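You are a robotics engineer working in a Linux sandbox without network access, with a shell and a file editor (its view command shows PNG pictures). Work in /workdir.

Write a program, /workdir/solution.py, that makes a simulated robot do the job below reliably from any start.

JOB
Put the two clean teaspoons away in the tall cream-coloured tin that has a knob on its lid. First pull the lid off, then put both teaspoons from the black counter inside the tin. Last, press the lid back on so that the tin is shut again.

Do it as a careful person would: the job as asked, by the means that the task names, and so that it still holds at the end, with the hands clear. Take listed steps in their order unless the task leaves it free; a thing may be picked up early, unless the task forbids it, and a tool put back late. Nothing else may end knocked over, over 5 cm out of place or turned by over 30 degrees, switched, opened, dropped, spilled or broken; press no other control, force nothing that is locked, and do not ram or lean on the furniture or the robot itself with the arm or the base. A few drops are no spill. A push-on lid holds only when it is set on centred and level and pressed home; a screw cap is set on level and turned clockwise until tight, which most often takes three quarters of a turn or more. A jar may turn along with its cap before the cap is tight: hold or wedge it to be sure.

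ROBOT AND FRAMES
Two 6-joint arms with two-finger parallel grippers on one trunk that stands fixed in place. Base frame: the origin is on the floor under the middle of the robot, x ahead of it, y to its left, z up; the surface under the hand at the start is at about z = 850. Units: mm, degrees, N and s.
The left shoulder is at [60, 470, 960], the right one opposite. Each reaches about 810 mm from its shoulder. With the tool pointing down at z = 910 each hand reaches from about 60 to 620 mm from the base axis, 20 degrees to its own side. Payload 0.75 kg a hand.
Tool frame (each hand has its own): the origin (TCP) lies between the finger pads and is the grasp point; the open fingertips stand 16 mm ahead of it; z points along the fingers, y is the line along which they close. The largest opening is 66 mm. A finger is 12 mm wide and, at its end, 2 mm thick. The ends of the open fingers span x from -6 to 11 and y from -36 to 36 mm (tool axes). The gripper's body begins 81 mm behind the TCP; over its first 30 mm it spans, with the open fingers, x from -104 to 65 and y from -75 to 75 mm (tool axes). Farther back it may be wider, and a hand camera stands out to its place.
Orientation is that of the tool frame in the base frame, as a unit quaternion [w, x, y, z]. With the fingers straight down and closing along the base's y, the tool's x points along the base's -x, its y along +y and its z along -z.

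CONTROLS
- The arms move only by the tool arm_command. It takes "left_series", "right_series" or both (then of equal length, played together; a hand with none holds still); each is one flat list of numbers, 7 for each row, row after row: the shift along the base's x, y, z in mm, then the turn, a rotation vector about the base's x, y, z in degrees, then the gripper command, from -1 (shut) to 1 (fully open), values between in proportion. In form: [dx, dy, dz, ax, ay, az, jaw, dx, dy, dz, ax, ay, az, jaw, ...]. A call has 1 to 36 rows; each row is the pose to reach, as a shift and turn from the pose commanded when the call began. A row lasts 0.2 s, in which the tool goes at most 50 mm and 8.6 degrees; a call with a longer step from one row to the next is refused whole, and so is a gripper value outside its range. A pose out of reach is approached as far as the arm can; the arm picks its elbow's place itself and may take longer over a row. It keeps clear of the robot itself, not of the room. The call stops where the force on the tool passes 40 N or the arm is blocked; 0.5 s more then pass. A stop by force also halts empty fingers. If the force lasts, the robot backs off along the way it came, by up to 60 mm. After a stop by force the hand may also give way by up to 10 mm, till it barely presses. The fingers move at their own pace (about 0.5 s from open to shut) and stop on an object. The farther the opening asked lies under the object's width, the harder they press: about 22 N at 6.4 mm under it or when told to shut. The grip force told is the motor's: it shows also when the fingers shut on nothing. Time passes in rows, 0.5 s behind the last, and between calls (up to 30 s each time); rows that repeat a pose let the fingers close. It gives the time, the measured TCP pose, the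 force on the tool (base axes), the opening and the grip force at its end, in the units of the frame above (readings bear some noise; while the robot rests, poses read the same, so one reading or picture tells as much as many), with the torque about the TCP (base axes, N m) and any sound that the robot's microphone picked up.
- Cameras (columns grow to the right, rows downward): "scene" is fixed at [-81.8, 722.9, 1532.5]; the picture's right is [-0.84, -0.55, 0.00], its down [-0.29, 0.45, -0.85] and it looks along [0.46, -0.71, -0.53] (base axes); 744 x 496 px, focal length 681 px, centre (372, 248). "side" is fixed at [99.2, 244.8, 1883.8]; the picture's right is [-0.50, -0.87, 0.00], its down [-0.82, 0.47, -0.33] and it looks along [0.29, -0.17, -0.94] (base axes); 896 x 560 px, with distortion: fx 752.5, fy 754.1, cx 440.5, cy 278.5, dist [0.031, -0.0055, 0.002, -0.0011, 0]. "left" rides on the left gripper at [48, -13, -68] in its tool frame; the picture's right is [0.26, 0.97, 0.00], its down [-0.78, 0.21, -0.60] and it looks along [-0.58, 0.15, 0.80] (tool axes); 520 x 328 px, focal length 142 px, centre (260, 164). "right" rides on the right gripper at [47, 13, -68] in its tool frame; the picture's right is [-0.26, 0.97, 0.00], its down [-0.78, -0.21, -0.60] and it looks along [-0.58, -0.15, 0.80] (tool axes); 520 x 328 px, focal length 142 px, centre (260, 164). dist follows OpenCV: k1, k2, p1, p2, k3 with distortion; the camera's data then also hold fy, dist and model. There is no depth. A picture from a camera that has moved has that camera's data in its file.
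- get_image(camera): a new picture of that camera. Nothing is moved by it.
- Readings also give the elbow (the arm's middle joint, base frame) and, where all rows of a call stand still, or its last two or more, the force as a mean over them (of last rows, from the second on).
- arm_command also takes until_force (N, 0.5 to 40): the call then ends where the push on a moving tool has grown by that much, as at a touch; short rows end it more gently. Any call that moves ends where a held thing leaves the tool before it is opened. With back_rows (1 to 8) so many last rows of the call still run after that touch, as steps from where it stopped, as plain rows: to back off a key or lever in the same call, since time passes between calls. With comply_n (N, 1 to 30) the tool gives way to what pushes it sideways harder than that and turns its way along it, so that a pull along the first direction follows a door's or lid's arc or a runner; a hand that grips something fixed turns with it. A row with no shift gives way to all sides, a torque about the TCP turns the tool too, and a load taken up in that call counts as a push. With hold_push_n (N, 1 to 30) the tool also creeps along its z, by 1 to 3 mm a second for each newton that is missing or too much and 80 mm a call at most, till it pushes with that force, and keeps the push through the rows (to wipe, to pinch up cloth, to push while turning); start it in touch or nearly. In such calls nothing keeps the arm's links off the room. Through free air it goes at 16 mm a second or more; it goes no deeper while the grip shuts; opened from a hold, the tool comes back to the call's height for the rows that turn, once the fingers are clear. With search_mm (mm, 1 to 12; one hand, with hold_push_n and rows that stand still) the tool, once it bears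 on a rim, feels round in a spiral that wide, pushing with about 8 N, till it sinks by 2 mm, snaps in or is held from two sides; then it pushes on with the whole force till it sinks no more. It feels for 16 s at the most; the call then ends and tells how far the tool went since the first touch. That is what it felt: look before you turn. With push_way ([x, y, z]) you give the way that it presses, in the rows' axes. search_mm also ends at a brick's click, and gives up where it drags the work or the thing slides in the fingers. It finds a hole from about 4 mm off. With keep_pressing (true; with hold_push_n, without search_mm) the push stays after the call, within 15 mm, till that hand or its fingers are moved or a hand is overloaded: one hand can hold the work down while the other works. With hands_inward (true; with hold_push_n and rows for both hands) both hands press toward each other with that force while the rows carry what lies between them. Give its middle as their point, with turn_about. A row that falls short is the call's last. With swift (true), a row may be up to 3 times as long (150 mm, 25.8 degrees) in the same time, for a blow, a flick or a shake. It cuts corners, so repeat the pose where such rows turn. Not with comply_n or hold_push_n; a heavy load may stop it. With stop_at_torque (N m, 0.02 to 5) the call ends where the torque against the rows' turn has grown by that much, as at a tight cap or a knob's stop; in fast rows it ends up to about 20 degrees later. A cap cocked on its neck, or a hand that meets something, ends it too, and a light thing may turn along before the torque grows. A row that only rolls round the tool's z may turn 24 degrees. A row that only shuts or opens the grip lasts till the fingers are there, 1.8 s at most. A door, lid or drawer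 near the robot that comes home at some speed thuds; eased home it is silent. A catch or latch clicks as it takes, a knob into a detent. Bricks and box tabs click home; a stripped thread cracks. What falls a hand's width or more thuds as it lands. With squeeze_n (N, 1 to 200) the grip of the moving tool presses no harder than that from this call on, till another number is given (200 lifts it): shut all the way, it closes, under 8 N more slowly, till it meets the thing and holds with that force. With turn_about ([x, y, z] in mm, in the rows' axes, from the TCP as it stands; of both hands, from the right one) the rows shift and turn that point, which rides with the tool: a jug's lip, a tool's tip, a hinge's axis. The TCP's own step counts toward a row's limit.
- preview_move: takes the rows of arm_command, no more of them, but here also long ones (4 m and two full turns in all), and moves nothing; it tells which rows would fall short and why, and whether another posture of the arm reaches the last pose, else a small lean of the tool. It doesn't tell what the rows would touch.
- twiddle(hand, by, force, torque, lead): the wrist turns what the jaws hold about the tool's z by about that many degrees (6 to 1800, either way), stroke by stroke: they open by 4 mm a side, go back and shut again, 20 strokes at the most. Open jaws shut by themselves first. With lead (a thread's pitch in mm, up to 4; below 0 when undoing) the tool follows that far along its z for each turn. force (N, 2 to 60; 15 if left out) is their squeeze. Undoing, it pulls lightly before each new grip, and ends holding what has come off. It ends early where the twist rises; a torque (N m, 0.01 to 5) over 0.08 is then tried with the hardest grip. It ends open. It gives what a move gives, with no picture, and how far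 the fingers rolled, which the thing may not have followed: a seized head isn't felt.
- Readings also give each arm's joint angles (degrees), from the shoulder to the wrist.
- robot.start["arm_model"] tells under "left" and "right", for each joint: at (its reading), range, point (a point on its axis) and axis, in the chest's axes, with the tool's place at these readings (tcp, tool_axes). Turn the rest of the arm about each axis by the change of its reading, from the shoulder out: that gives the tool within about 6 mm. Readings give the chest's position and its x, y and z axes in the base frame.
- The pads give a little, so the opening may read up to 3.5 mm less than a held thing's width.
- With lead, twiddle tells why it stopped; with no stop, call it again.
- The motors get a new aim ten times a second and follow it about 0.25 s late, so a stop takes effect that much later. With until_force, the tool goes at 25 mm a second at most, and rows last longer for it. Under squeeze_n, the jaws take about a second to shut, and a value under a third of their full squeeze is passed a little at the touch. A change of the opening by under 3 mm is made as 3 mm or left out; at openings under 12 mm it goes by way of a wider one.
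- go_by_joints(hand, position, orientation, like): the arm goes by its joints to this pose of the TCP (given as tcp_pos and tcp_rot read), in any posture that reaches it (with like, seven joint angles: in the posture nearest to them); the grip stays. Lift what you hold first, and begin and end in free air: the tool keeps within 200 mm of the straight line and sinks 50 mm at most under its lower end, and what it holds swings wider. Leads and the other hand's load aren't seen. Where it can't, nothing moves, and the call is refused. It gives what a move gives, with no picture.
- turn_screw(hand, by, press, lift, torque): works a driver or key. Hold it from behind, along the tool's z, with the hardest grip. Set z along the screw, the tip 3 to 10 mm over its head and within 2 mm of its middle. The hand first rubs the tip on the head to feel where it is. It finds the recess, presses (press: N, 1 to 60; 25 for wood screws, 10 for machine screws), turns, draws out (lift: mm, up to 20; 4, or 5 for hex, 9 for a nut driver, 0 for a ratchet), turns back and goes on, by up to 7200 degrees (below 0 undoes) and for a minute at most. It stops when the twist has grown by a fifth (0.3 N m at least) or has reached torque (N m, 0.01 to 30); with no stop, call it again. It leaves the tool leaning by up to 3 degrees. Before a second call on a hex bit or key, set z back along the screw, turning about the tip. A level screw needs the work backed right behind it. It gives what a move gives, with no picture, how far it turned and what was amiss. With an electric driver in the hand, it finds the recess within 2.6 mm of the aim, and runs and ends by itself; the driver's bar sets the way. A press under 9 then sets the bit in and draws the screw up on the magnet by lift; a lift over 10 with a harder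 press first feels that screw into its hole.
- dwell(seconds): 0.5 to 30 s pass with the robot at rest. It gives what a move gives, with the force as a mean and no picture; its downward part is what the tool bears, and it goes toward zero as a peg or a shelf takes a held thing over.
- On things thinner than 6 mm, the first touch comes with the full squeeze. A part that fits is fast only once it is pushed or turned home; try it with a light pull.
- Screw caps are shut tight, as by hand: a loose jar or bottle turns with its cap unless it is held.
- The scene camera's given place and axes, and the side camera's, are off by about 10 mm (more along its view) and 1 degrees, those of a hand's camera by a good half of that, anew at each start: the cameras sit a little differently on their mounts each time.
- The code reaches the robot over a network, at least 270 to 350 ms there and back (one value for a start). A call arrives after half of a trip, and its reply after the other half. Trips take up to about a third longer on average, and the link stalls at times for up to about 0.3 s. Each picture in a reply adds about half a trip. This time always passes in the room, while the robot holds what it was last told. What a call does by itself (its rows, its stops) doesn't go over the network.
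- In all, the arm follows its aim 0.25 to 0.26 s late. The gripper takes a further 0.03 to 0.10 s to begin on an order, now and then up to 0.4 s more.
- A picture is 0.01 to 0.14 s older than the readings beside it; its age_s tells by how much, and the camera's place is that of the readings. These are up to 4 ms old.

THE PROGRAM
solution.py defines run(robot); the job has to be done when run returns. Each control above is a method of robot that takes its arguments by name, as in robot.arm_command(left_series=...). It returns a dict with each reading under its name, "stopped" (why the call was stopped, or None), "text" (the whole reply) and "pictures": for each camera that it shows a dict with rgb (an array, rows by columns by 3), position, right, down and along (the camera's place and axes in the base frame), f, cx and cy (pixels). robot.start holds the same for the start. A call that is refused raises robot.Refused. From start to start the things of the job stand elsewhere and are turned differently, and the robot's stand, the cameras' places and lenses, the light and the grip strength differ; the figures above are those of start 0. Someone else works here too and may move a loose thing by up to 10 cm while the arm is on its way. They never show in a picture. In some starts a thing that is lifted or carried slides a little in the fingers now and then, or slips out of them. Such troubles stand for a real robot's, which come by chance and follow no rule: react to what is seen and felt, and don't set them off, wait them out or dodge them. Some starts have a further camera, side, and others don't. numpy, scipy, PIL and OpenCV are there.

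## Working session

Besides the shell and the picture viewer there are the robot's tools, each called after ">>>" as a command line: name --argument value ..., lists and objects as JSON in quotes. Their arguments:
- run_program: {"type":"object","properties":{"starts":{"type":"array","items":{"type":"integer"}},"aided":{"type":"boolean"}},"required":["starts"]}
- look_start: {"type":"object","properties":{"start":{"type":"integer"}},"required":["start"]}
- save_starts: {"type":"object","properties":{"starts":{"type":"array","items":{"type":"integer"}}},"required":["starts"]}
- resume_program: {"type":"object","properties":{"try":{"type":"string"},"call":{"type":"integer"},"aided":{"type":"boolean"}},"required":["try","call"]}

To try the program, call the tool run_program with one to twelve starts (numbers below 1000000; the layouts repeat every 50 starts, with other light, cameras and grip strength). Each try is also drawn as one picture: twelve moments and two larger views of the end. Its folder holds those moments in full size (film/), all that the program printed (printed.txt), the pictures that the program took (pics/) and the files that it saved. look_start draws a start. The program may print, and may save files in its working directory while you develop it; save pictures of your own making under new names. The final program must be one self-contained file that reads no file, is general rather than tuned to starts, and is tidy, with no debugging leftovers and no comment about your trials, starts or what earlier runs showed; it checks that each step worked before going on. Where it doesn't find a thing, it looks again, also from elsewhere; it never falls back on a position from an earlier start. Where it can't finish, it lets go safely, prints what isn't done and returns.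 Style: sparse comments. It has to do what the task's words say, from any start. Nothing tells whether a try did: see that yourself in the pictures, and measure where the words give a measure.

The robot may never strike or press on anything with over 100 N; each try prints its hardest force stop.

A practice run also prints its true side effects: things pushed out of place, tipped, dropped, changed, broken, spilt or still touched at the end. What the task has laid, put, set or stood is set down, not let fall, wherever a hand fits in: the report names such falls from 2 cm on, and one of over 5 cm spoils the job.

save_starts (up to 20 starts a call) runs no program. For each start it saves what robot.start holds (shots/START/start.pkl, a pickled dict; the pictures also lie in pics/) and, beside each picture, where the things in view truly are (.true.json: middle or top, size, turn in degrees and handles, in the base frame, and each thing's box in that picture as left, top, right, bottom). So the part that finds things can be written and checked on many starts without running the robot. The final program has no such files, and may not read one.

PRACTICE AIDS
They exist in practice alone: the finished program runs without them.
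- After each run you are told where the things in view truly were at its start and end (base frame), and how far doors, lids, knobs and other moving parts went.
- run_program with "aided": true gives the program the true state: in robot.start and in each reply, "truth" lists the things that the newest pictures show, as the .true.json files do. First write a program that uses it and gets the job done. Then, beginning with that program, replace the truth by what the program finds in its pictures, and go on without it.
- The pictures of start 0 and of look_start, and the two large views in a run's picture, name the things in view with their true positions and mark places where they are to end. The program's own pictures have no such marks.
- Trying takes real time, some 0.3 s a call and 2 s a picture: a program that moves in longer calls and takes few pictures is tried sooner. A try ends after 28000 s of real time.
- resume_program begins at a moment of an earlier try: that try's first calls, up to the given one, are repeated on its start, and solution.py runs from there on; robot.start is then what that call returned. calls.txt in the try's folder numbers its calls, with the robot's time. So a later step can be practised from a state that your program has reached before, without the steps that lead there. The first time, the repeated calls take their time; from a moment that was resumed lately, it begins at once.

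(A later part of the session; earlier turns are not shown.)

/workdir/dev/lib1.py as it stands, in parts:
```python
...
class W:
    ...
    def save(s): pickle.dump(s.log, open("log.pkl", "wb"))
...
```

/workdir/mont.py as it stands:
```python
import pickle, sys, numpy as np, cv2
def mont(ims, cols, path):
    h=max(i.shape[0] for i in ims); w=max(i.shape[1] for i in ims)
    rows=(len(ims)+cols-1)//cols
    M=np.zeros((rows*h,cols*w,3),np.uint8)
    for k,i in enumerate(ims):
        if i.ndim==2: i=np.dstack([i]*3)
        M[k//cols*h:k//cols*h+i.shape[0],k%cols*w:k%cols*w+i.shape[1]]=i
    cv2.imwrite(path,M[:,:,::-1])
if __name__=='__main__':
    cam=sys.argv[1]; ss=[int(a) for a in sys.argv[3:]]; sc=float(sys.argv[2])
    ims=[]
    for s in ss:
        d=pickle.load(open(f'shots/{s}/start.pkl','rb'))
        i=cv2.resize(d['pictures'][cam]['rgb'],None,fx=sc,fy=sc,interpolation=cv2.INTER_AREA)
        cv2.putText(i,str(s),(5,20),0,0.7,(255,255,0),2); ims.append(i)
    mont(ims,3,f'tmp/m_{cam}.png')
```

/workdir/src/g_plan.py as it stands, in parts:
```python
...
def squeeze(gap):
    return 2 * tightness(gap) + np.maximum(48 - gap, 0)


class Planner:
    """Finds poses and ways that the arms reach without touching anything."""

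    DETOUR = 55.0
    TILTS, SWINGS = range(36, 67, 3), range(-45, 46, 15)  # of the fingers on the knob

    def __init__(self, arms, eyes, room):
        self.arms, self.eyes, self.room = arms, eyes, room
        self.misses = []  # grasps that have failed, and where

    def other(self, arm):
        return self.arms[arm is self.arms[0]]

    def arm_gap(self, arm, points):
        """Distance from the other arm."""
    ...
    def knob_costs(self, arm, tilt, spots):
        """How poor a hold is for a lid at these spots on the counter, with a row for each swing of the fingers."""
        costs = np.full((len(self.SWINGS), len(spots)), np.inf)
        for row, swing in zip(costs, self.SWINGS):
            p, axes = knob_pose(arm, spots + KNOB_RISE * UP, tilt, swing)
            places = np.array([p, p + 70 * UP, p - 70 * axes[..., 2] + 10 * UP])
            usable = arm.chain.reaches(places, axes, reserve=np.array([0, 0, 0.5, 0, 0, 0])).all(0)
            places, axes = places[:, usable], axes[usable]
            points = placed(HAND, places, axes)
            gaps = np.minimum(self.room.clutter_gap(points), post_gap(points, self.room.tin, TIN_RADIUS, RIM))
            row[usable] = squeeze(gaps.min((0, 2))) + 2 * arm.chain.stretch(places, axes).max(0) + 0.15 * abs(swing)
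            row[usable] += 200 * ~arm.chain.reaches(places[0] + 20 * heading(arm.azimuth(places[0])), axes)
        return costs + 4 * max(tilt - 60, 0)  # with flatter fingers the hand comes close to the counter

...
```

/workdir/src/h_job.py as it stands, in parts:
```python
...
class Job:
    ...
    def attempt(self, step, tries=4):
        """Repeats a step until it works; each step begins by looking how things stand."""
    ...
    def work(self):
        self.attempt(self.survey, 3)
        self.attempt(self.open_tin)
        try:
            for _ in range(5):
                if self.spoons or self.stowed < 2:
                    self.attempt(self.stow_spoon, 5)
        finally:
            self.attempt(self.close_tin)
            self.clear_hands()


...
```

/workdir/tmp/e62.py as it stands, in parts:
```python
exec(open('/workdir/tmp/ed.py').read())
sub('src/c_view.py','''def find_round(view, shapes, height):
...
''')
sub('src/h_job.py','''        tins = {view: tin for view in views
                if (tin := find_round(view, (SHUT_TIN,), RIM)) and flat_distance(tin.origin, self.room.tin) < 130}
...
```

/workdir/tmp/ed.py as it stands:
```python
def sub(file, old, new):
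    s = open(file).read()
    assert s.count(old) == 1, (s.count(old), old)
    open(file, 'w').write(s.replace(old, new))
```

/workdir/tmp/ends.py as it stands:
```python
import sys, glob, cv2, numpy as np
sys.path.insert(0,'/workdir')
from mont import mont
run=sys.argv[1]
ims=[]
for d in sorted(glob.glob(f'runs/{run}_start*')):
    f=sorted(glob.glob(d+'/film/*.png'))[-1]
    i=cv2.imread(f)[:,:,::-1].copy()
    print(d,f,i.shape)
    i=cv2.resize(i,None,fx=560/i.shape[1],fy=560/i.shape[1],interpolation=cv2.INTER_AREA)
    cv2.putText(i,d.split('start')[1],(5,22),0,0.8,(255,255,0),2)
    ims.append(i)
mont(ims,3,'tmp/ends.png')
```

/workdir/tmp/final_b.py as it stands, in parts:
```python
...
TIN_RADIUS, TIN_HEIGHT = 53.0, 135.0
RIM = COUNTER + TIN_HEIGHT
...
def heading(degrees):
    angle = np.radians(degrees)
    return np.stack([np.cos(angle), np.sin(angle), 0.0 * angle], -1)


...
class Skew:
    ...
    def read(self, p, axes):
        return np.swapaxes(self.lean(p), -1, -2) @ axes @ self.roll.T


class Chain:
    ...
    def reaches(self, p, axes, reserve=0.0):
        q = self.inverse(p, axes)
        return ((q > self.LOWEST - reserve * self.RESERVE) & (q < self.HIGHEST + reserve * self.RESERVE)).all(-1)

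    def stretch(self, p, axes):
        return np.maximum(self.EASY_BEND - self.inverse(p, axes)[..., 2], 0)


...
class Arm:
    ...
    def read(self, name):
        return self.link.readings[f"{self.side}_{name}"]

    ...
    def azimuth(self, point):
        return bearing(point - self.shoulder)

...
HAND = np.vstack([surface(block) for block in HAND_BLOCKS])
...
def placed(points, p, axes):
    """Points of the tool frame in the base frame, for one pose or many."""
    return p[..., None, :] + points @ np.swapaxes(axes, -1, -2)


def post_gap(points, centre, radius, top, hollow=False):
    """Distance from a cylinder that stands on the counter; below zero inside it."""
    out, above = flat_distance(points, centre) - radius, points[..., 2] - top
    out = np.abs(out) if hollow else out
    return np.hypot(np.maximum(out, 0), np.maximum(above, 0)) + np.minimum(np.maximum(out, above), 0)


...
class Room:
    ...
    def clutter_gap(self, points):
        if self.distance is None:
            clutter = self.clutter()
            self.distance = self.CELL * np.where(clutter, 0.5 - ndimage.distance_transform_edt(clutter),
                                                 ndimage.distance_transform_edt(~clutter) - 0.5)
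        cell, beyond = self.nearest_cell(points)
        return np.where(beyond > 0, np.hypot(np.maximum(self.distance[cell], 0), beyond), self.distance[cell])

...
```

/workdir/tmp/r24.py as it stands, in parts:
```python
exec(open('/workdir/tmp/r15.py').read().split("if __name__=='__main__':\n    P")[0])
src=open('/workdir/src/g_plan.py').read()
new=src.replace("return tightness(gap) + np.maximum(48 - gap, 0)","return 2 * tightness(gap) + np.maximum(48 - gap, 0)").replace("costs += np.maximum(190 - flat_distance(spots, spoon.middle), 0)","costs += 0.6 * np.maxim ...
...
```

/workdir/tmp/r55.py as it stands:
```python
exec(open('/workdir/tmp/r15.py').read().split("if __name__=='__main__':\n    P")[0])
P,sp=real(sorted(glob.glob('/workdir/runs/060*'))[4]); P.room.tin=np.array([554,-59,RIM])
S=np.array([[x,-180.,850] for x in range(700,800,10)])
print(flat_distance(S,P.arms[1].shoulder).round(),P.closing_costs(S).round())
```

```bash
cd /workdir && python3 - <<'E'
exec(open('/workdir/tmp/ed.py').read())
sub('src/h_job.py',"self.attempt(self.close_tin)","self.attempt(self.close_tin, 7)")
sub('src/g_plan.py',"""            usable = arm.chain.reaches(places, axes, reserve=np.array([0, 0, 0.5, 0, 0, 0])).all(0)
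            places, axes = places[:, usable], axes[usable]
            points = placed(HAND, places, axes)
            gaps = np.minimum(self.room.clutter_gap(points), post_gap(points, self.room.tin, TIN_RADIUS, RIM))
            row[usable] = squeeze(gaps.min((0, 2))) + 2 * arm.chain.stretch(places, axes).max(0) + 0.15 * abs(swing)
            row[usable] += 200 * ~arm.chain.reaches(places[0] + 20 * heading(arm.azimuth(places[0])), axes)
""","""            usable = arm.chain.reaches(places, axes, reserve=self.STRAIGHTER_ELBOW).all(0)
            places, axes = places[:, usable], axes[usable]
            points = placed(HAND, places, axes)
            gaps = np.minimum(self.room.clutter_gap(points), post_gap(points, self.room.tin, TIN_RADIUS, RIM))
            barely = ~arm.chain.reaches(places[0] + 20 * heading(arm.azimuth(places[0])), axes)
            strain = 2 * arm.chain.stretch(places, axes).max(0) + 200 * barely
            row[usable] = squeeze(gaps.min((0, 2))) + strain + 0.15 * abs(swing)
""")
sub('src/g_plan.py',"""  # of the fingers on the knob
""","""  # of the fingers on the knob
    STRAIGHTER_ELBOW = np.array([0.0, 0.0, 0.5, 0.0, 0.0, 0.0])  # as shares of the joints' reserve
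""")
E
python3 tmp/r55.py; python3 final.py; cp solution.py tmp/final_c.py; rm -rf tmp/src_c; cp -r src tmp/src_c; diff tmp/final_b.py solution.py
```

```text
[703. 712. 721. 730. 739. 748. 758. 767. 776. 785.] [ 10.  11.  16.  69. 239. 246.  inf  inf  inf  inf]
1835 lines; longest 119
1067a1068
>     STRAIGHTER_ELBOW = np.array([0.0, 0.0, 0.5, 0.0, 0.0, 0.0])  # as shares of the joints' reserve
1148,1149c1149,1150
<             high = knob_pose(arm, knob + 28 * UP, tilt)
<             if arm.chain.reaches(*high, reserve=0.7):
---
>             high, pressing = (knob_pose(arm, knob + rise * UP, tilt) for rise in (28, -30))
>             if arm.chain.reaches(*high, reserve=0.7) and arm.chain.reaches(*pressing, reserve=0.7):
1158,1159c1159,1160
<             places = np.array([p, p + 70 * UP, p - 70 * axes[..., 2] + 10 * UP, p + 20 * heading(arm.azimuth(p))])
<             usable = arm.chain.reaches(places, axes).all(0)
---
>             places = np.array([p, p + 70 * UP, p - 70 * axes[..., 2] + 10 * UP])
>             usable = arm.chain.reaches(places, axes, reserve=self.STRAIGHTER_ELBOW).all(0)
1161c1162
<             points = placed(HAND, places[:3], axes)
---
>             points = placed(HAND, places, axes)
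1163c1164,1166
<             row[usable] = squeeze(gaps.min((0, 2))) + 2 * arm.chain.stretch(places, axes).max(0) + 0.15 * abs(swing)
---
>             barely = ~arm.chain.reaches(places[0] + 20 * heading(arm.azimuth(places[0])), axes)
>             strain = 2 * arm.chain.stretch(places, axes).max(0) + 200 * barely
>             row[usable] = squeeze(gaps.min((0, 2))) + strain + 0.15 * abs(swing)
1184c1187
<         """Bare places for the lid, and their costs: best near the tin, but out of the way of the spoons."""
---
>         """Bare places for the lid, and their costs: best near the tin, in easy reach and out of the spoons' way."""
1192a1196
>         costs += 1.5 * np.maximum(np.min([flat_distance(spots, arm.shoulder) for arm in self.arms], axis=0) - 625, 0)
1666c1670
<         p, axes = knob_pose(arm, self.room.tin + (KNOB_RISE + 5) * UP, tilt)
---
>         p, axes = knob_pose(arm, self.room.tin + (KNOB_RISE + 5) * UP, min(tilt, 60))
1818c1822
<             self.attempt(self.close_tin)
---
>             self.attempt(self.close_tin, 7)
```

>>> run_program --starts '[1096,1097,1098,1099,1100,1101,1102,1103,1104,1105,1106,1107]'

```text
start 1096: the program ran to its end; ended at 546 s after 253 calls; force stops 0; side effects: none; picture: runs/065_start1096/film.png
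truly, at the start (base frame, mm): tea canister middle [594.0, -68.0, 917.0], turned 175.0 degrees; teaspoon middle [410.0, 150.0, 857.0], turned -90.0 degrees; teaspoon middle [430.0, -240.0, 857.0], turned -90.0 degrees; can of tomatoes middle [330.0, -50.0, 905.0], turned -90.0 degrees; lid middle [594.0, -68.0, 993.0], turned 175.0 degrees; garlic bulb middle [569.0, 469.0, 877.0], turned -90.0 degrees; garlic skin middle [558.0, 467.0, 866.0], turned -90.0 degrees; garlic skin middle [563.0, 456.0, 866.0], turned -90.0 degrees; garlic skin middle [565.0, 476.0, 866.0], turned -90.0 degrees; garlic skin middle [578.0, 457.0, 866.0], turned -90.0 degrees; garlic skin middle [579.0, 474.0, 866.0], turned -90.0 degrees; ramekin middle [350.0, -410.0, 873.0], turned -90.0 degrees
truly, at the end (base frame, mm): tea canister middle [594.0, -73.0, 917.0], turned 175.0 degrees; teaspoon middle [591.0, -63.0, 912.0], turned -55.0 degrees; teaspoon middle [598.0, -63.0, 913.0], turned -146.0 degrees; ramekin middle [350.0, -410.0, 873.0], turned -90.0 degrees; garlic bulb middle [569.0, 469.0, 877.0], turned -90.0 degrees; garlic skin middle [558.0, 467.0, 866.0], turned -90.0 degrees; kitchen scale middle [390.0, -630.0, 859.0], turned -90.0 degrees; garlic skin middle [563.0, 456.0, 866.0], turned -90.0 degrees; mortar middle [598.0, -462.0, 895.0], turned -90.0 degrees; garlic skin middle [565.0, 476.0, 866.0], turned -90.0 degrees; garlic skin middle [578.0, 457.0, 866.0], turned -90.0 degrees; garlic skin middle [579.0, 474.0, 866.0], turned -90.0 degrees; kitchen scale tare button middle [304.0, -685.0, 869.0], slid to -0.0 (shut 0.0, open 2.0); pestle middle [620.0, -670.0, 869.0], turned -65.0 degrees
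truly, parts that move: kitchen scale tare button slides from 0 (shut) to 2 (open) mm: -0 at the start, -0 to -0 on the way, -0 at the end; dial turns from 0 (shut) to 355 (open) degrees: 0 at the start, 0 to 0 on the way, 0 at the end

start 1097: the program ran to its end; ended at 378 s after 189 calls; force stops 0; side effects: none; picture: runs/065_start1097/film.png
truly, at the start (base frame, mm): tea canister middle [569.0, 126.0, 917.0], turned 3.0 degrees; teaspoon middle [410.0, 250.0, 857.0], turned -90.0 degrees; teaspoon middle [430.0, -140.0, 857.0], turned -90.0 degrees; can of tomatoes middle [330.0, 50.0, 905.0], turned -90.0 degrees; kitchen scale tare button middle [304.0, -585.0, 869.0], slid to -0.0 (shut 0.0, open 2.0); kitchen scale middle [390.0, -530.0, 859.0], turned -90.0 degrees; lid middle [569.0, 126.0, 993.0], turned 3.0 degrees; ramekin middle [350.0, -310.0, 873.0], turned -90.0 degrees; mortar middle [598.0, -362.0, 895.0], turned -90.0 degrees; pestle middle [620.0, -570.0, 869.0], turned -65.0 degrees
truly, at the end (base frame, mm): tea canister middle [570.0, 127.0, 917.0], turned 3.0 degrees; teaspoon middle [583.0, 120.0, 917.0], turned 149.0 degrees; teaspoon middle [565.0, 126.0, 905.0], turned 83.0 degrees; kitchen scale middle [390.0, -530.0, 859.0], turned -90.0 degrees; kitchen scale tare button middle [304.0, -585.0, 869.0], slid to -0.0 (shut 0.0, open 2.0); ramekin middle [350.0, -310.0, 873.0], turned -90.0 degrees; garlic bulb middle [569.0, 569.0, 877.0], turned -90.0 degrees; garlic skin middle [558.0, 567.0, 866.0], turned -90.0 degrees; mortar middle [598.0, -362.0, 895.0], turned -90.0 degrees; garlic skin middle [563.0, 556.0, 866.0], turned -90.0 degrees; garlic skin middle [578.0, 557.0, 866.0], turned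 -90.0 degrees; pestle middle [620.0, -570.0, 869.0], turned -65.0 degrees; lid middle [570.0, 127.0, 993.0], turned 3.0 degrees
truly, parts that move: kitchen scale tare button slides from 0 (shut) to 2 (open) mm: -0 at the start, -0 to -0 on the way, -0 at the end

start 1098: the program ran to its end; ended at 383 s after 192 calls; force stops 0; side effects: none; picture: runs/065_start1098/film.png
truly, at the start (base frame, mm): tea canister middle [546.0, -35.0, 917.0], turned 101.0 degrees; teaspoon middle [410.0, 250.0, 857.0], turned -90.0 degrees; teaspoon middle [430.0, -140.0, 857.0], turned -90.0 degrees; can of tomatoes middle [330.0, 50.0, 905.0], turned -90.0 degrees; lid middle [546.0, -35.0, 993.0], turned 101.0 degrees; ramekin middle [350.0, -310.0, 873.0], turned -90.0 degrees
truly, at the end (base frame, mm): tea canister middle [544.0, -36.0, 917.0], turned 102.0 degrees; teaspoon middle [546.0, -34.0, 906.0], turned 130.0 degrees; teaspoon middle [540.0, -33.0, 907.0], turned -129.0 degrees; kitchen scale middle [390.0, -530.0, 859.0], turned -90.0 degrees; kitchen scale tare button middle [304.0, -585.0, 869.0], slid to -0.0 (shut 0.0, open 2.0); ramekin middle [350.0, -310.0, 873.0], turned -90.0 degrees; mortar middle [598.0, -362.0, 895.0], turned -90.0 degrees; pestle middle [620.0, -570.0, 869.0], turned -65.0 degrees
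truly, parts that move: kitchen scale tare button slides from 0 (shut) to 2 (open) mm: -0 at the start, -0 to -0 on the way, -0 at the end

start 1099: the program ran to its end; ended at 381 s after 190 calls; force stops 0; side effects: none; picture: runs/065_start1099/film.png
truly, at the start (base frame, mm): tea canister middle [607.0, 68.0, 917.0], turned 86.0 degrees; teaspoon middle [460.0, 150.0, 857.0], turned -90.0 degrees; teaspoon middle [480.0, -240.0, 857.0], turned -90.0 degrees; can of tomatoes middle [380.0, -50.0, 905.0], turned -90.0 degrees; lid middle [607.0, 68.0, 993.0], turned 86.0 degrees; ramekin middle [400.0, -410.0, 873.0], turned -90.0 degrees
truly, at the end (base frame, mm): tea canister middle [606.0, 67.0, 917.0], turned 89.0 degrees; teaspoon middle [618.0, 62.0, 915.0], turned 132.0 degrees; teaspoon middle [604.0, 66.0, 906.0], turned 134.0 degrees; ramekin middle [400.0, -410.0, 873.0], turned -90.0 degrees; kitchen scale middle [440.0, -630.0, 859.0], turned -90.0 degrees; garlic bulb middle [619.0, 469.0, 877.0], turned -90.0 degrees; kitchen scale tare button middle [354.0, -685.0, 869.0], slid to -0.0 (shut 0.0, open 2.0); garlic skin middle [608.0, 466.0, 866.0], turned -90.0 degrees; garlic skin middle [613.0, 455.0, 866.0], turned -90.0 degrees; mortar middle [648.0, -462.0, 895.0], turned -90.0 degrees; garlic skin middle [629.0, 457.0, 866.0], turned -90.0 degrees; garlic skin middle [629.0, 474.0, 866.0], turned -90.0 degrees
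truly, parts that move: kitchen scale tare button slides from 0 (shut) to 2 (open) mm: -0 at the start, -0 to -0 on the way, -0 at the end

start 1100: the program ran to its end; ended at 389 s after 190 calls; force stops 0; side effects: none; picture: runs/065_start1100/film.png
truly, at the start (base frame, mm): tea canister middle [448.0, -19.0, 917.0], turned -178.0 degrees; teaspoon middle [410.0, 200.0, 857.0], turned -90.0 degrees; teaspoon middle [430.0, -190.0, 857.0], turned -90.0 degrees; lid middle [448.0, -19.0, 993.0], turned -178.0 degrees; can of tomatoes middle [330.0, 0.0, 905.0], turned -90.0 degrees; ramekin middle [350.0, -360.0, 873.0], turned -90.0 degrees
truly, at the end (base frame, mm): tea canister middle [443.0, -20.0, 917.0], turned -178.0 degrees; teaspoon middle [455.0, -29.0, 916.0], turned 124.0 degrees; teaspoon middle [442.0, -21.0, 905.0], turned 51.0 degrees; ramekin middle [350.0, -360.0, 873.0], turned -90.0 degrees; kitchen scale middle [390.0, -580.0, 859.0], turned -90.0 degrees; mortar middle [598.0, -412.0, 895.0], turned -90.0 degrees; kitchen scale tare button middle [304.0, -635.0, 869.0], slid to -0.0 (shut 0.0, open 2.0); pestle middle [620.0, -620.0, 869.0], turned -65.0 degrees
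truly, parts that move: kitchen scale tare button slides from 0 (shut) to 2 (open) mm: -0 at the start, -0 to -0 on the way, -0 at the end

start 1101: the program ran to its end; ended at 505 s after 247 calls; force stops 0; side effects: none; picture: runs/065_start1101/film.png
truly, at the start (base frame, mm): tea canister middle [569.0, -12.0, 917.0], turned 75.0 degrees; teaspoon middle [410.0, 150.0, 857.0], turned -90.0 degrees; teaspoon middle [430.0, -240.0, 857.0], turned -90.0 degrees; can of tomatoes middle [330.0, -50.0, 905.0], turned -90.0 degrees; lid middle [569.0, -12.0, 993.0], turned 75.0 degrees; ramekin middle [350.0, -410.0, 873.0], turned -90.0 degrees
truly, at the end (base frame, mm): tea canister middle [611.0, 67.0, 917.0], turned 74.0 degrees; teaspoon middle [616.0, 57.0, 914.0], turned 130.0 degrees; teaspoon middle [605.0, 74.0, 905.0], turned 37.0 degrees; ramekin middle [350.0, -410.0, 873.0], turned -90.0 degrees; garlic bulb middle [569.0, 469.0, 877.0], turned -90.0 degrees; mortar middle [598.0, -462.0, 895.0], turned -90.0 degrees; kitchen scale middle [390.0, -630.0, 859.0], turned -90.0 degrees; garlic skin middle [558.0, 467.0, 866.0], turned -90.0 degrees; garlic skin middle [563.0, 456.0, 866.0], turned -90.0 degrees; garlic skin middle [578.0, 457.0, 866.0], turned -90.0 degrees; garlic skin middle [579.0, 474.0, 866.0], turned -90.0 degrees; kitchen scale tare button middle [304.0, -685.0, 869.0], slid to -0.0 (shut 0.0, open 2.0); pestle middle [620.0, -670.0, 869.0], turned -65.0 degrees
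truly, parts that move: kitchen scale tare button slides from 0 (shut) to 2 (open) mm: -0 at the start, -0 to -0 on the way, -0 at the end; dial turns from 0 (shut) to 355 (open) degrees: 0 at the start, 0 to 0 on the way, 0 at the end

start 1102: the program ran to its end; ended at 363 s after 186 calls; force stops 0; side effects: none; picture: runs/065_start1102/film.png
truly, at the start (base frame, mm): tea canister middle [550.0, 32.0, 917.0], turned 115.0 degrees; teaspoon middle [410.0, 350.0, 857.0], turned -90.0 degrees; teaspoon middle [430.0, -40.0, 857.0], turned -90.0 degrees; can of tomatoes middle [330.0, 150.0, 905.0], turned -90.0 degrees; kitchen scale tare button middle [304.0, -485.0, 869.0], slid to -0.0 (shut 0.0, open 2.0); kitchen scale middle [390.0, -430.0, 859.0], turned -90.0 degrees; lid middle [550.0, 32.0, 993.0], turned 115.0 degrees; ramekin middle [350.0, -210.0, 873.0], turned -90.0 degrees; pestle middle [620.0, -470.0, 869.0], turned -65.0 degrees; mortar middle [598.0, -262.0, 895.0], turned -90.0 degrees
truly, at the end (base frame, mm): tea canister middle [551.0, 34.0, 917.0], turned 116.0 degrees; teaspoon middle [566.0, 21.0, 919.0], turned 141.0 degrees; teaspoon middle [550.0, 33.0, 906.0], turned 33.0 degrees; kitchen scale middle [390.0, -430.0, 859.0], turned -90.0 degrees; kitchen scale tare button middle [304.0, -485.0, 869.0], slid to -0.0 (shut 0.0, open 2.0); pestle middle [620.0, -470.0, 869.0], turned -65.0 degrees; garlic bulb middle [569.0, 669.0, 877.0], turned -90.0 degrees; garlic skin middle [563.0, 656.0, 866.0], turned -90.0 degrees; ramekin middle [350.0, -210.0, 873.0], turned -90.0 degrees; mortar middle [598.0, -262.0, 895.0], turned -90.0 degrees; garlic skin middle [578.0, 657.0, 866.0], turned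 -90.0 degrees; can of tomatoes middle [330.0, 150.0, 905.0], turned -90.0 degrees; induction plate middle [495.0, -810.0, 882.0], turned -90.0 degrees
truly, parts that move: kitchen scale tare button slides from 0 (shut) to 2 (open) mm: -0 at the start, -0 to -0 on the way, -0 at the end; dial turns from 0 (shut) to 355 (open) degrees: 0 at the start, 0 to 0 on the way, 0 at the end

start 1103: the program ran to its end; ended at 385 s after 192 calls; force stops 0; side effects: none; picture: runs/065_start1103/film.png
truly, at the start (base frame, mm): tea canister middle [527.0, 36.0, 917.0], turned -129.0 degrees; teaspoon middle [460.0, 200.0, 857.0], turned -90.0 degrees; teaspoon middle [480.0, -190.0, 857.0], turned -90.0 degrees; can of tomatoes middle [380.0, 0.0, 905.0], turned -90.0 degrees; lid middle [527.0, 36.0, 993.0], turned -129.0 degrees; ramekin middle [400.0, -360.0, 873.0], turned -90.0 degrees
truly, at the end (base frame, mm): tea canister middle [528.0, 37.0, 917.0], turned -127.0 degrees; teaspoon middle [535.0, 43.0, 908.0], turned 132.0 degrees; teaspoon middle [527.0, 38.0, 906.0], turned -129.0 degrees; ramekin middle [400.0, -360.0, 873.0], turned -90.0 degrees; kitchen scale middle [440.0, -580.0, 859.0], turned -90.0 degrees; kitchen scale tare button middle [354.0, -635.0, 869.0], slid to -0.0 (shut 0.0, open 2.0); mortar middle [648.0, -412.0, 895.0], turned -90.0 degrees; pestle middle [670.0, -620.0, 869.0], turned -65.0 degrees
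truly, parts that move: kitchen scale tare button slides from 0 (shut) to 2 (open) mm: -0 at the start, -0 to -0 on the way, -0 at the end

start 1104: the program ran to its end; ended at 440 s after 213 calls; force stops 0; side effects: none; picture: runs/065_start1104/film.png
truly, at the start (base frame, mm): tea canister middle [637.0, 126.0, 917.0], turned 70.0 degrees; teaspoon middle [510.0, 200.0, 857.0], turned -90.0 degrees; teaspoon middle [530.0, -190.0, 857.0], turned -90.0 degrees; ramekin middle [450.0, -360.0, 873.0], turned -90.0 degrees; kitchen scale tare button middle [404.0, -635.0, 869.0], slid to -0.0 (shut 0.0, open 2.0); kitchen scale middle [490.0, -580.0, 859.0], turned -90.0 degrees
truly, at the end (base frame, mm): tea canister middle [637.0, 126.0, 917.0], turned 70.0 degrees; teaspoon middle [648.0, 122.0, 914.0], turned 142.0 degrees; teaspoon middle [634.0, 124.0, 906.0], turned 126.0 degrees; ramekin middle [450.0, -360.0, 873.0], turned -90.0 degrees; kitchen scale middle [490.0, -580.0, 859.0], turned -90.0 degrees; kitchen scale tare button middle [404.0, -635.0, 869.0], slid to -0.0 (shut 0.0, open 2.0); mortar middle [698.0, -412.0, 895.0], turned -90.0 degrees
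truly, parts that move: kitchen scale tare button slides from 0 (shut) to 2 (open) mm: -0 at the start, -0 to -0 on the way, -0 at the end

start 1105: the program ran to its end; ended at 539 s after 253 calls; force stops 0; side effects: none; picture: runs/065_start1105/film.png
truly, at the start (base frame, mm): tea canister middle [616.0, 98.0, 917.0], turned -171.0 degrees; teaspoon middle [410.0, 250.0, 857.0], turned -90.0 degrees; teaspoon middle [430.0, -140.0, 857.0], turned -90.0 degrees; can of tomatoes middle [330.0, 50.0, 905.0], turned -90.0 degrees; kitchen scale tare button middle [304.0, -585.0, 869.0], slid to -0.0 (shut 0.0, open 2.0); kitchen scale middle [390.0, -530.0, 859.0], turned -90.0 degrees; ramekin middle [350.0, -310.0, 873.0], turned -90.0 degrees; lid middle [616.0, 98.0, 993.0], turned -171.0 degrees; mortar middle [598.0, -362.0, 895.0], turned -90.0 degrees; pestle middle [620.0, -570.0, 869.0], turned -65.0 degrees
truly, at the end (base frame, mm): tea canister middle [615.0, 100.0, 917.0], turned -168.0 degrees; teaspoon middle [628.0, 100.0, 915.0], turned 147.0 degrees; teaspoon middle [600.0, 92.0, 911.0], turned 120.0 degrees; kitchen scale middle [390.0, -530.0, 859.0], turned -90.0 degrees; ramekin middle [350.0, -310.0, 873.0], turned -90.0 degrees; garlic bulb middle [569.0, 569.0, 877.0], turned -90.0 degrees; garlic skin middle [558.0, 567.0, 866.0], turned -90.0 degrees; garlic skin middle [563.0, 556.0, 866.0], turned -90.0 degrees; mortar middle [598.0, -362.0, 895.0], turned -90.0 degrees; garlic skin middle [565.0, 576.0, 866.0], turned -90.0 degrees; garlic skin middle [578.0, 557.0, 866.0], turned -90.0 degrees; pestle middle [620.0, -570.0, 869.0], turned -65.0 degrees
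truly, parts that move: kitchen scale tare button slides from 0 (shut) to 2 (open) mm: -0 at the start, -0 to -0 on the way, -0 at the end; dial turns from 0 (shut) to 355 (open) degrees: 0 at the start, 0 to 0 on the way, 0 at the end; left crockery cupboard door turns from 0 (shut) to 108 (open) degrees: 0 at the start, 0 to 0 on the way, 0 at the end; right crockery cupboard door turns from 0 (shut) to 108 (open) degrees: 0 at the start, 0 to 0 on the way, 0 at the end

start 1106: the program ran to its end; ended at 667 s after 322 calls; force stops 0; side effects: none; picture: runs/065_start1106/film.png
truly, at the start (base frame, mm): tea canister middle [556.0, -28.0, 917.0], turned -7.0 degrees; teaspoon middle [410.0, 150.0, 857.0], turned -90.0 degrees; teaspoon middle [430.0, -240.0, 857.0], turned -90.0 degrees; can of tomatoes middle [330.0, -50.0, 905.0], turned -90.0 degrees; lid middle [556.0, -28.0, 993.0], turned -7.0 degrees; ramekin middle [350.0, -410.0, 873.0], turned -90.0 degrees
truly, at the end (base frame, mm): tea canister middle [556.0, -30.0, 917.0], turned -8.0 degrees; teaspoon middle [565.0, -24.0, 908.0], turned 124.0 degrees; teaspoon middle [564.0, -22.0, 915.0], turned -135.0 degrees; ramekin middle [350.0, -410.0, 873.0], turned -90.0 degrees; garlic bulb middle [569.0, 469.0, 877.0], turned -90.0 degrees; mortar middle [598.0, -462.0, 895.0], turned -90.0 degrees; kitchen scale middle [390.0, -630.0, 859.0], turned -90.0 degrees; garlic skin middle [558.0, 466.0, 866.0], turned -90.0 degrees; garlic skin middle [563.0, 455.0, 866.0], turned -90.0 degrees; garlic skin middle [579.0, 457.0, 866.0], turned -90.0 degrees; kitchen scale tare button middle [304.0, -685.0, 869.0], slid to -0.0 (shut 0.0, open 2.0); pestle middle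 [620.0, -670.0, 869.0], turned -65.0 degrees
truly, parts that move: kitchen scale tare button slides from 0 (shut) to 2 (open) mm: -0 at the start, -0 to -0 on the way, -0 at the end; dial turns from 0 (shut) to 355 (open) degrees: 0 at the start, 0 to 0 on the way, 0 at the end

start 1107: the program ran to its end; ended at 369 s after 189 calls; force stops 0; side effects: none; picture: runs/065_start1107/film.png
truly, at the start (base frame, mm): tea canister middle [552.0, 19.0, 917.0], turned -84.0 degrees; teaspoon middle [410.0, 250.0, 857.0], turned -90.0 degrees; teaspoon middle [430.0, -140.0, 857.0], turned -90.0 degrees; can of tomatoes middle [330.0, 50.0, 905.0], turned -90.0 degrees; lid middle [552.0, 19.0, 993.0], turned -84.0 degrees; ramekin middle [350.0, -310.0, 873.0], turned -90.0 degrees
truly, at the end (base frame, mm): tea canister middle [477.0, 35.0, 917.0], turned -83.0 degrees; teaspoon middle [483.0, 41.0, 907.0], turned 135.0 degrees; teaspoon middle [477.0, 34.0, 906.0], turned -128.0 degrees; kitchen scale middle [390.0, -530.0, 859.0], turned -90.0 degrees; ramekin middle [350.0, -310.0, 873.0], turned -90.0 degrees; mortar middle [598.0, -362.0, 895.0], turned -90.0 degrees; pestle middle [620.0, -570.0, 869.0], turned -65.0 degrees
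truly, parts that move: kitchen scale tare button slides from 0 (shut) to 2 (open) mm: -0 at the start, -0 to -0 on the way, -0 at the end
```

```bash
cd /workdir && python3 tmp/ends.py 065 >/dev/null; cat runs/065*/printed.txt | wc -c; cmp solution.py runs/065_start1096/solution.py && echo same
```

```text
0
same
```

View /workdir/tmp/ends.png

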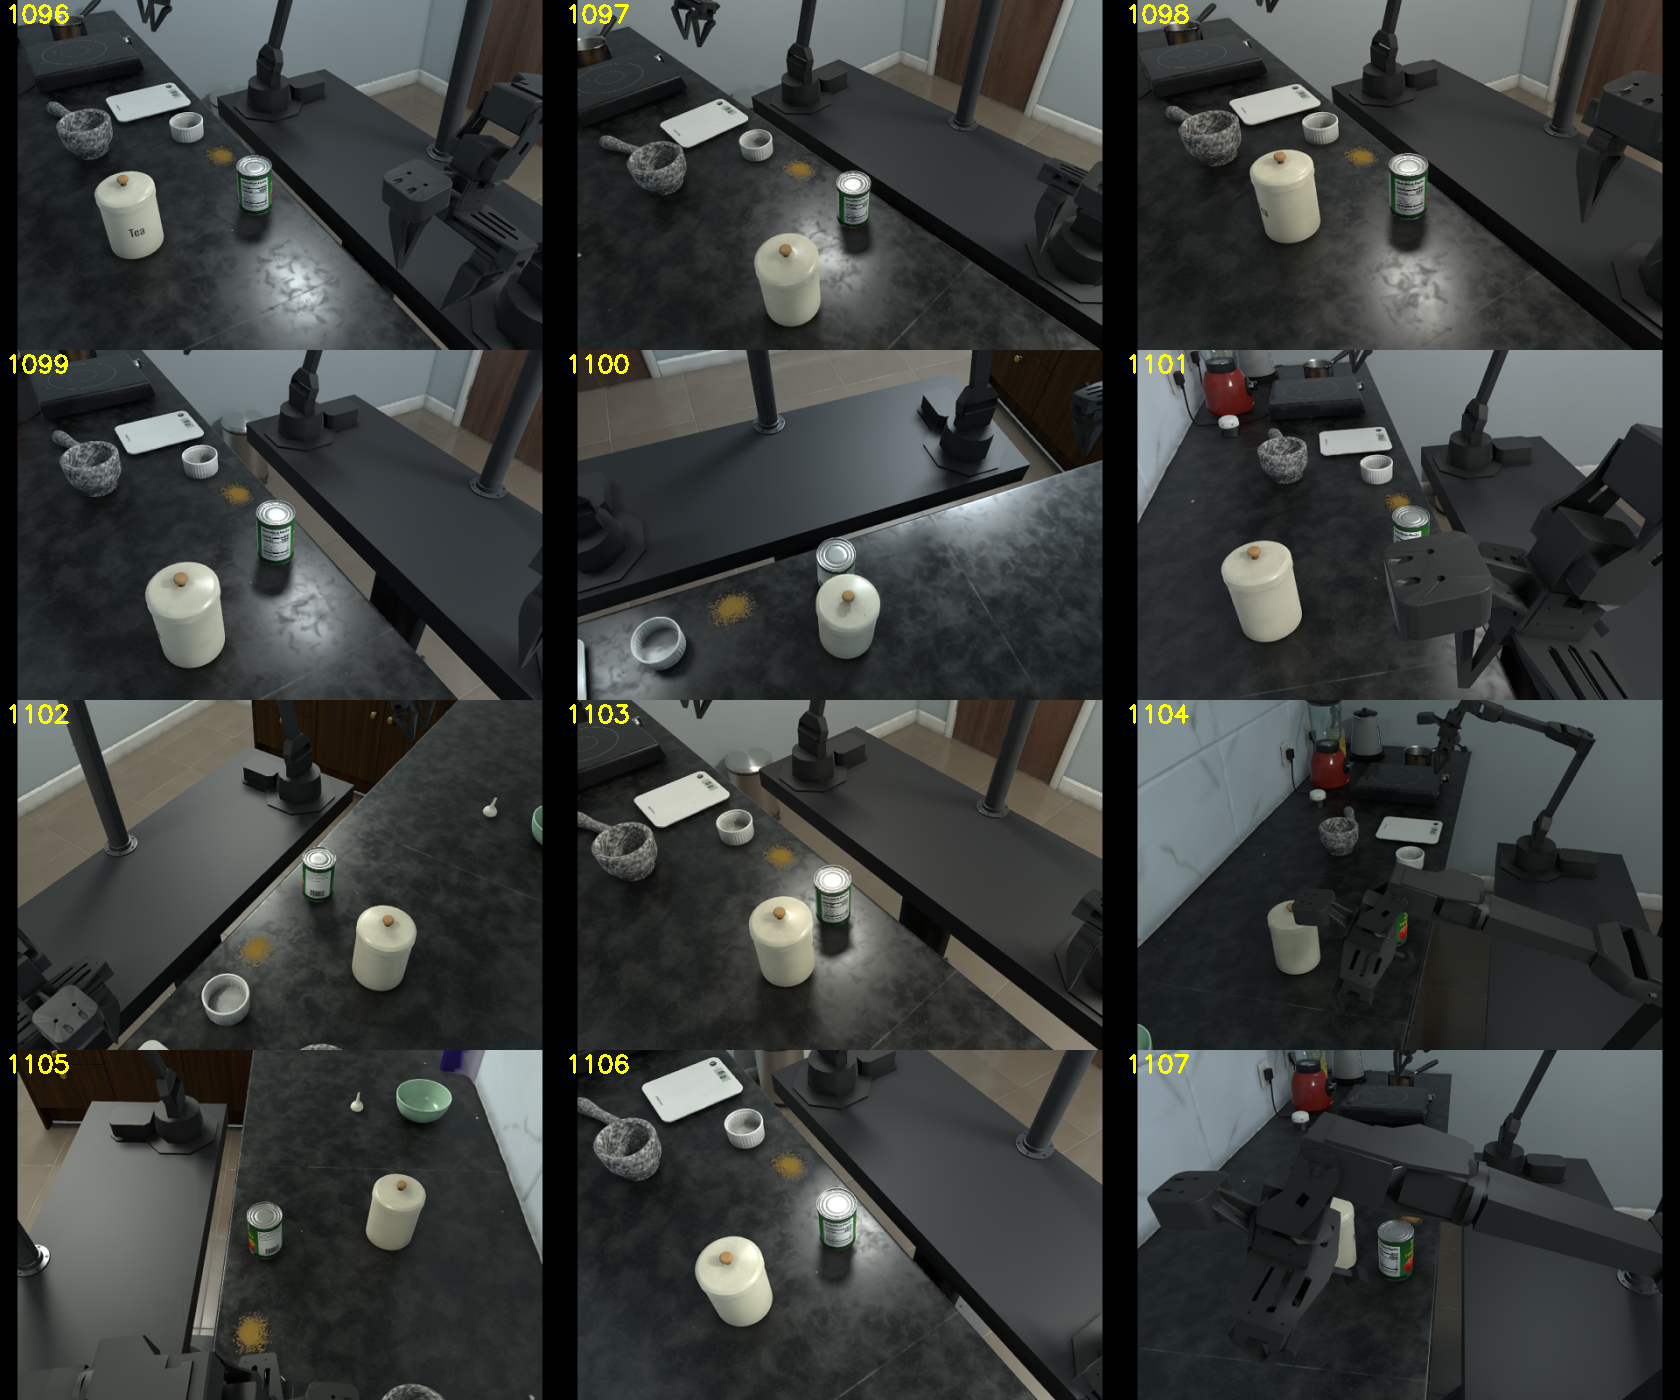

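```bash
cd /workdir && for d in runs/065*; do echo $d $(grep go_by_joints $d/calls.txt | awk '{print $1"@"$2}' | tr '\n' ' '); done; python3 - <<'E'
import glob
from PIL import Image, ImageDraw
o=Image.new('RGB',(1560,656))
for k,s in enumerate((1107,1104,1101,1096,1105,1106)):
    f=sorted(glob.glob(f'/workdir/runs/065_start{s}/pics/*.png'))[-1]
    im=Image.open(f).convert('RGB').resize((520,328)); ImageDraw.Draw(im).text((4,4),f'{s} {f.split("/")[-1]}',fill='yellow'); o.paste(im,(520*(k%3),328*(k//3)))
o.save('/workdir/tmp/s.png')
o=Image.new('RGB',(1920,1200*1))
for k,s in enumerate((1096,1101,1105,1106)):
    im=Image.open(f'/workdir/runs/065_start{s}/film.png').crop((0,0,1280,600)).resize((960,450)); ImageDraw.Draw(im).text((60,4),f'{s}',fill='yellow'); o.paste(im,(960*(k%2),460*(k//2)))
o.crop((0,0,1920,920)).save('/workdir/tmp/s2.png')
E
```

```text
runs/065_start1096 1@1.0 10@16.1
runs/065_start1097 1@1.0 10@15.0
runs/065_start1098 1@0.9 10@15.0
runs/065_start1099 1@1.1 10@15.6
runs/065_start1100 1@1.0 10@15.1
runs/065_start1101 1@1.0 10@15.2
runs/065_start1102 1@0.9 10@14.4
runs/065_start1103 1@0.9 10@15.3
runs/065_start1104 1@1.0 10@16.8
runs/065_start1105 1@1.0 10@14.8
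runs/065_start1106 1@0.9 10@15.8 104@201.3 245@522.5
runs/065_start1107 1@0.9 10@15.5
```

View /workdir/tmp/s.png

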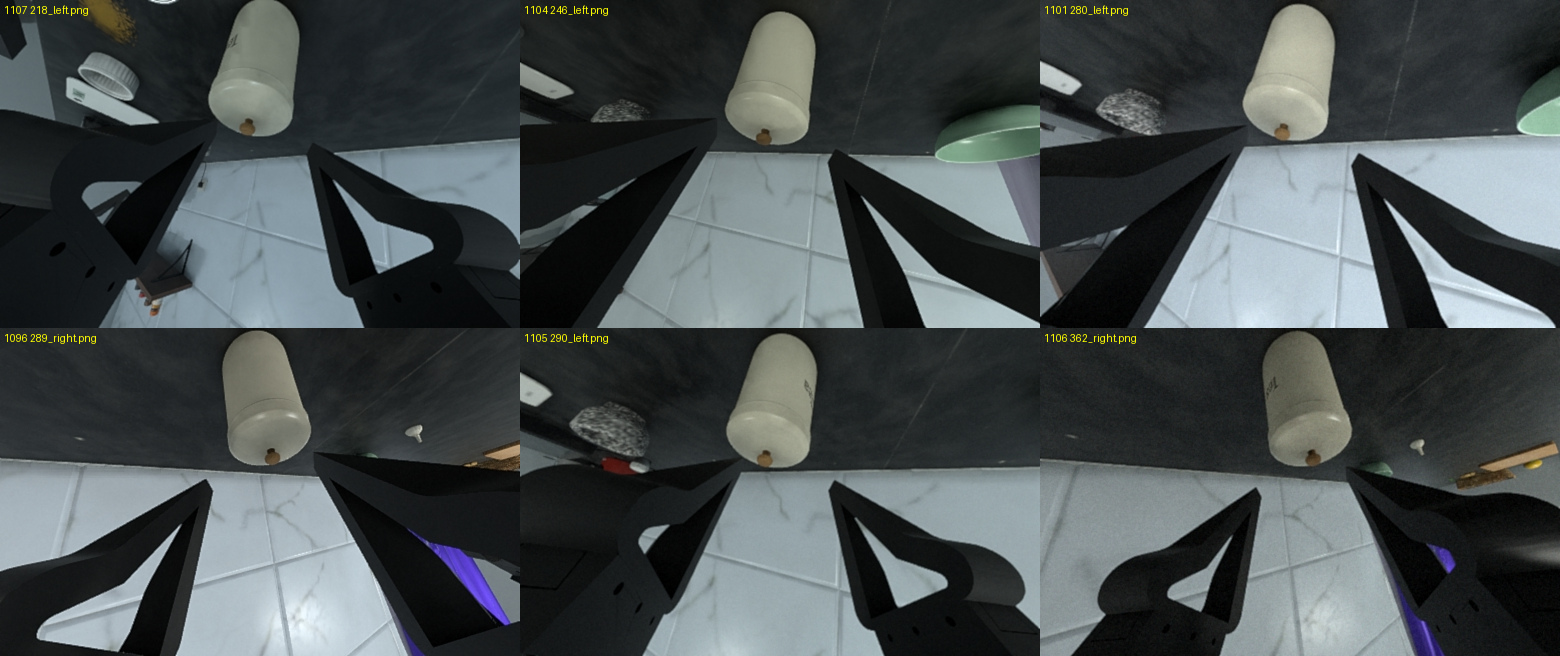

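View /workdir/tmp/s2.png

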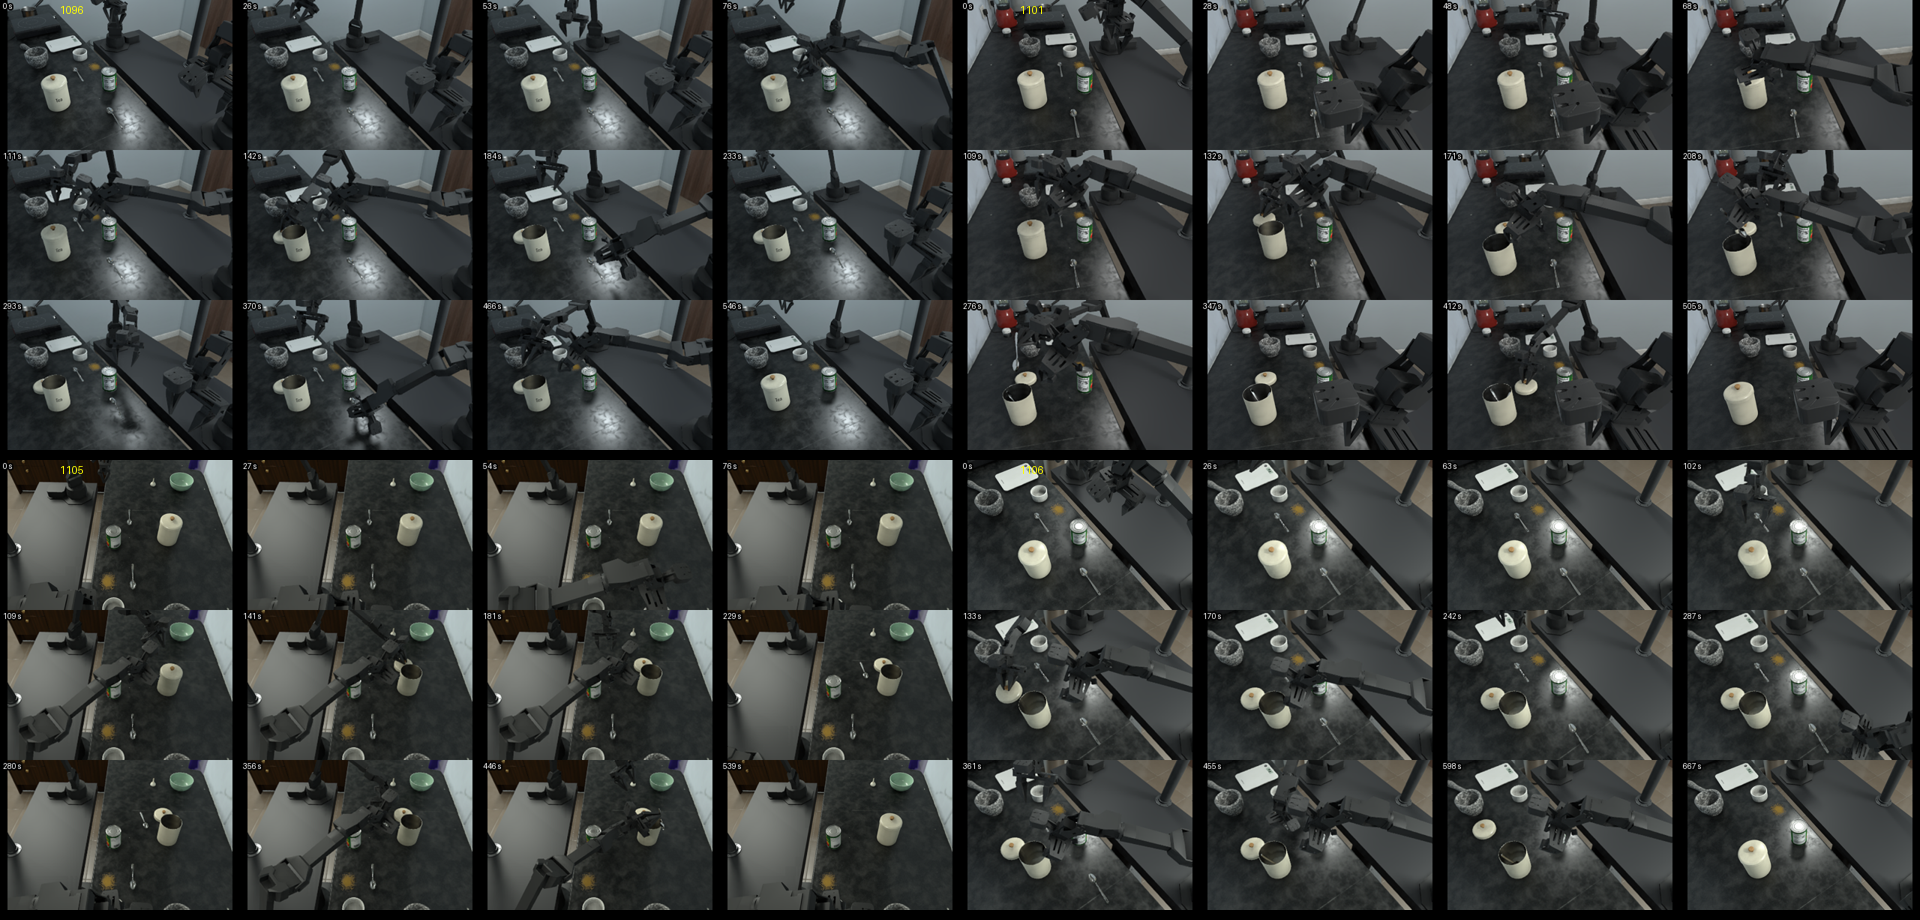

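```bash
cd /workdir && cmp solution.py runs/065_start1107/solution.py && echo "same as tested"; grep -nE "#D|truth|pickle|json|imread|imwrite|(^|[^_.a-z])open\(|[Ss]tart [0-9]|trial|debug" solution.py; grep -n "^import\|^from\|print(" solution.py; wc -l solution.py
```

```text
same as tested
2:import contextlib
3:import itertools
4:import math
5:import re
6:from dataclasses import dataclass
8:import cv2
9:import numpy as np
10:from scipy import ndimage
11:from scipy.optimize import least_squares
12:from scipy.spatial.transform import Rotation
1831:        print(f"Stopped: {failure}.")
1833:        print("Not done: the teaspoons are not both in the tin.")
1835:        print("Not done: the tin is not shut.")
1835 solution.py
```

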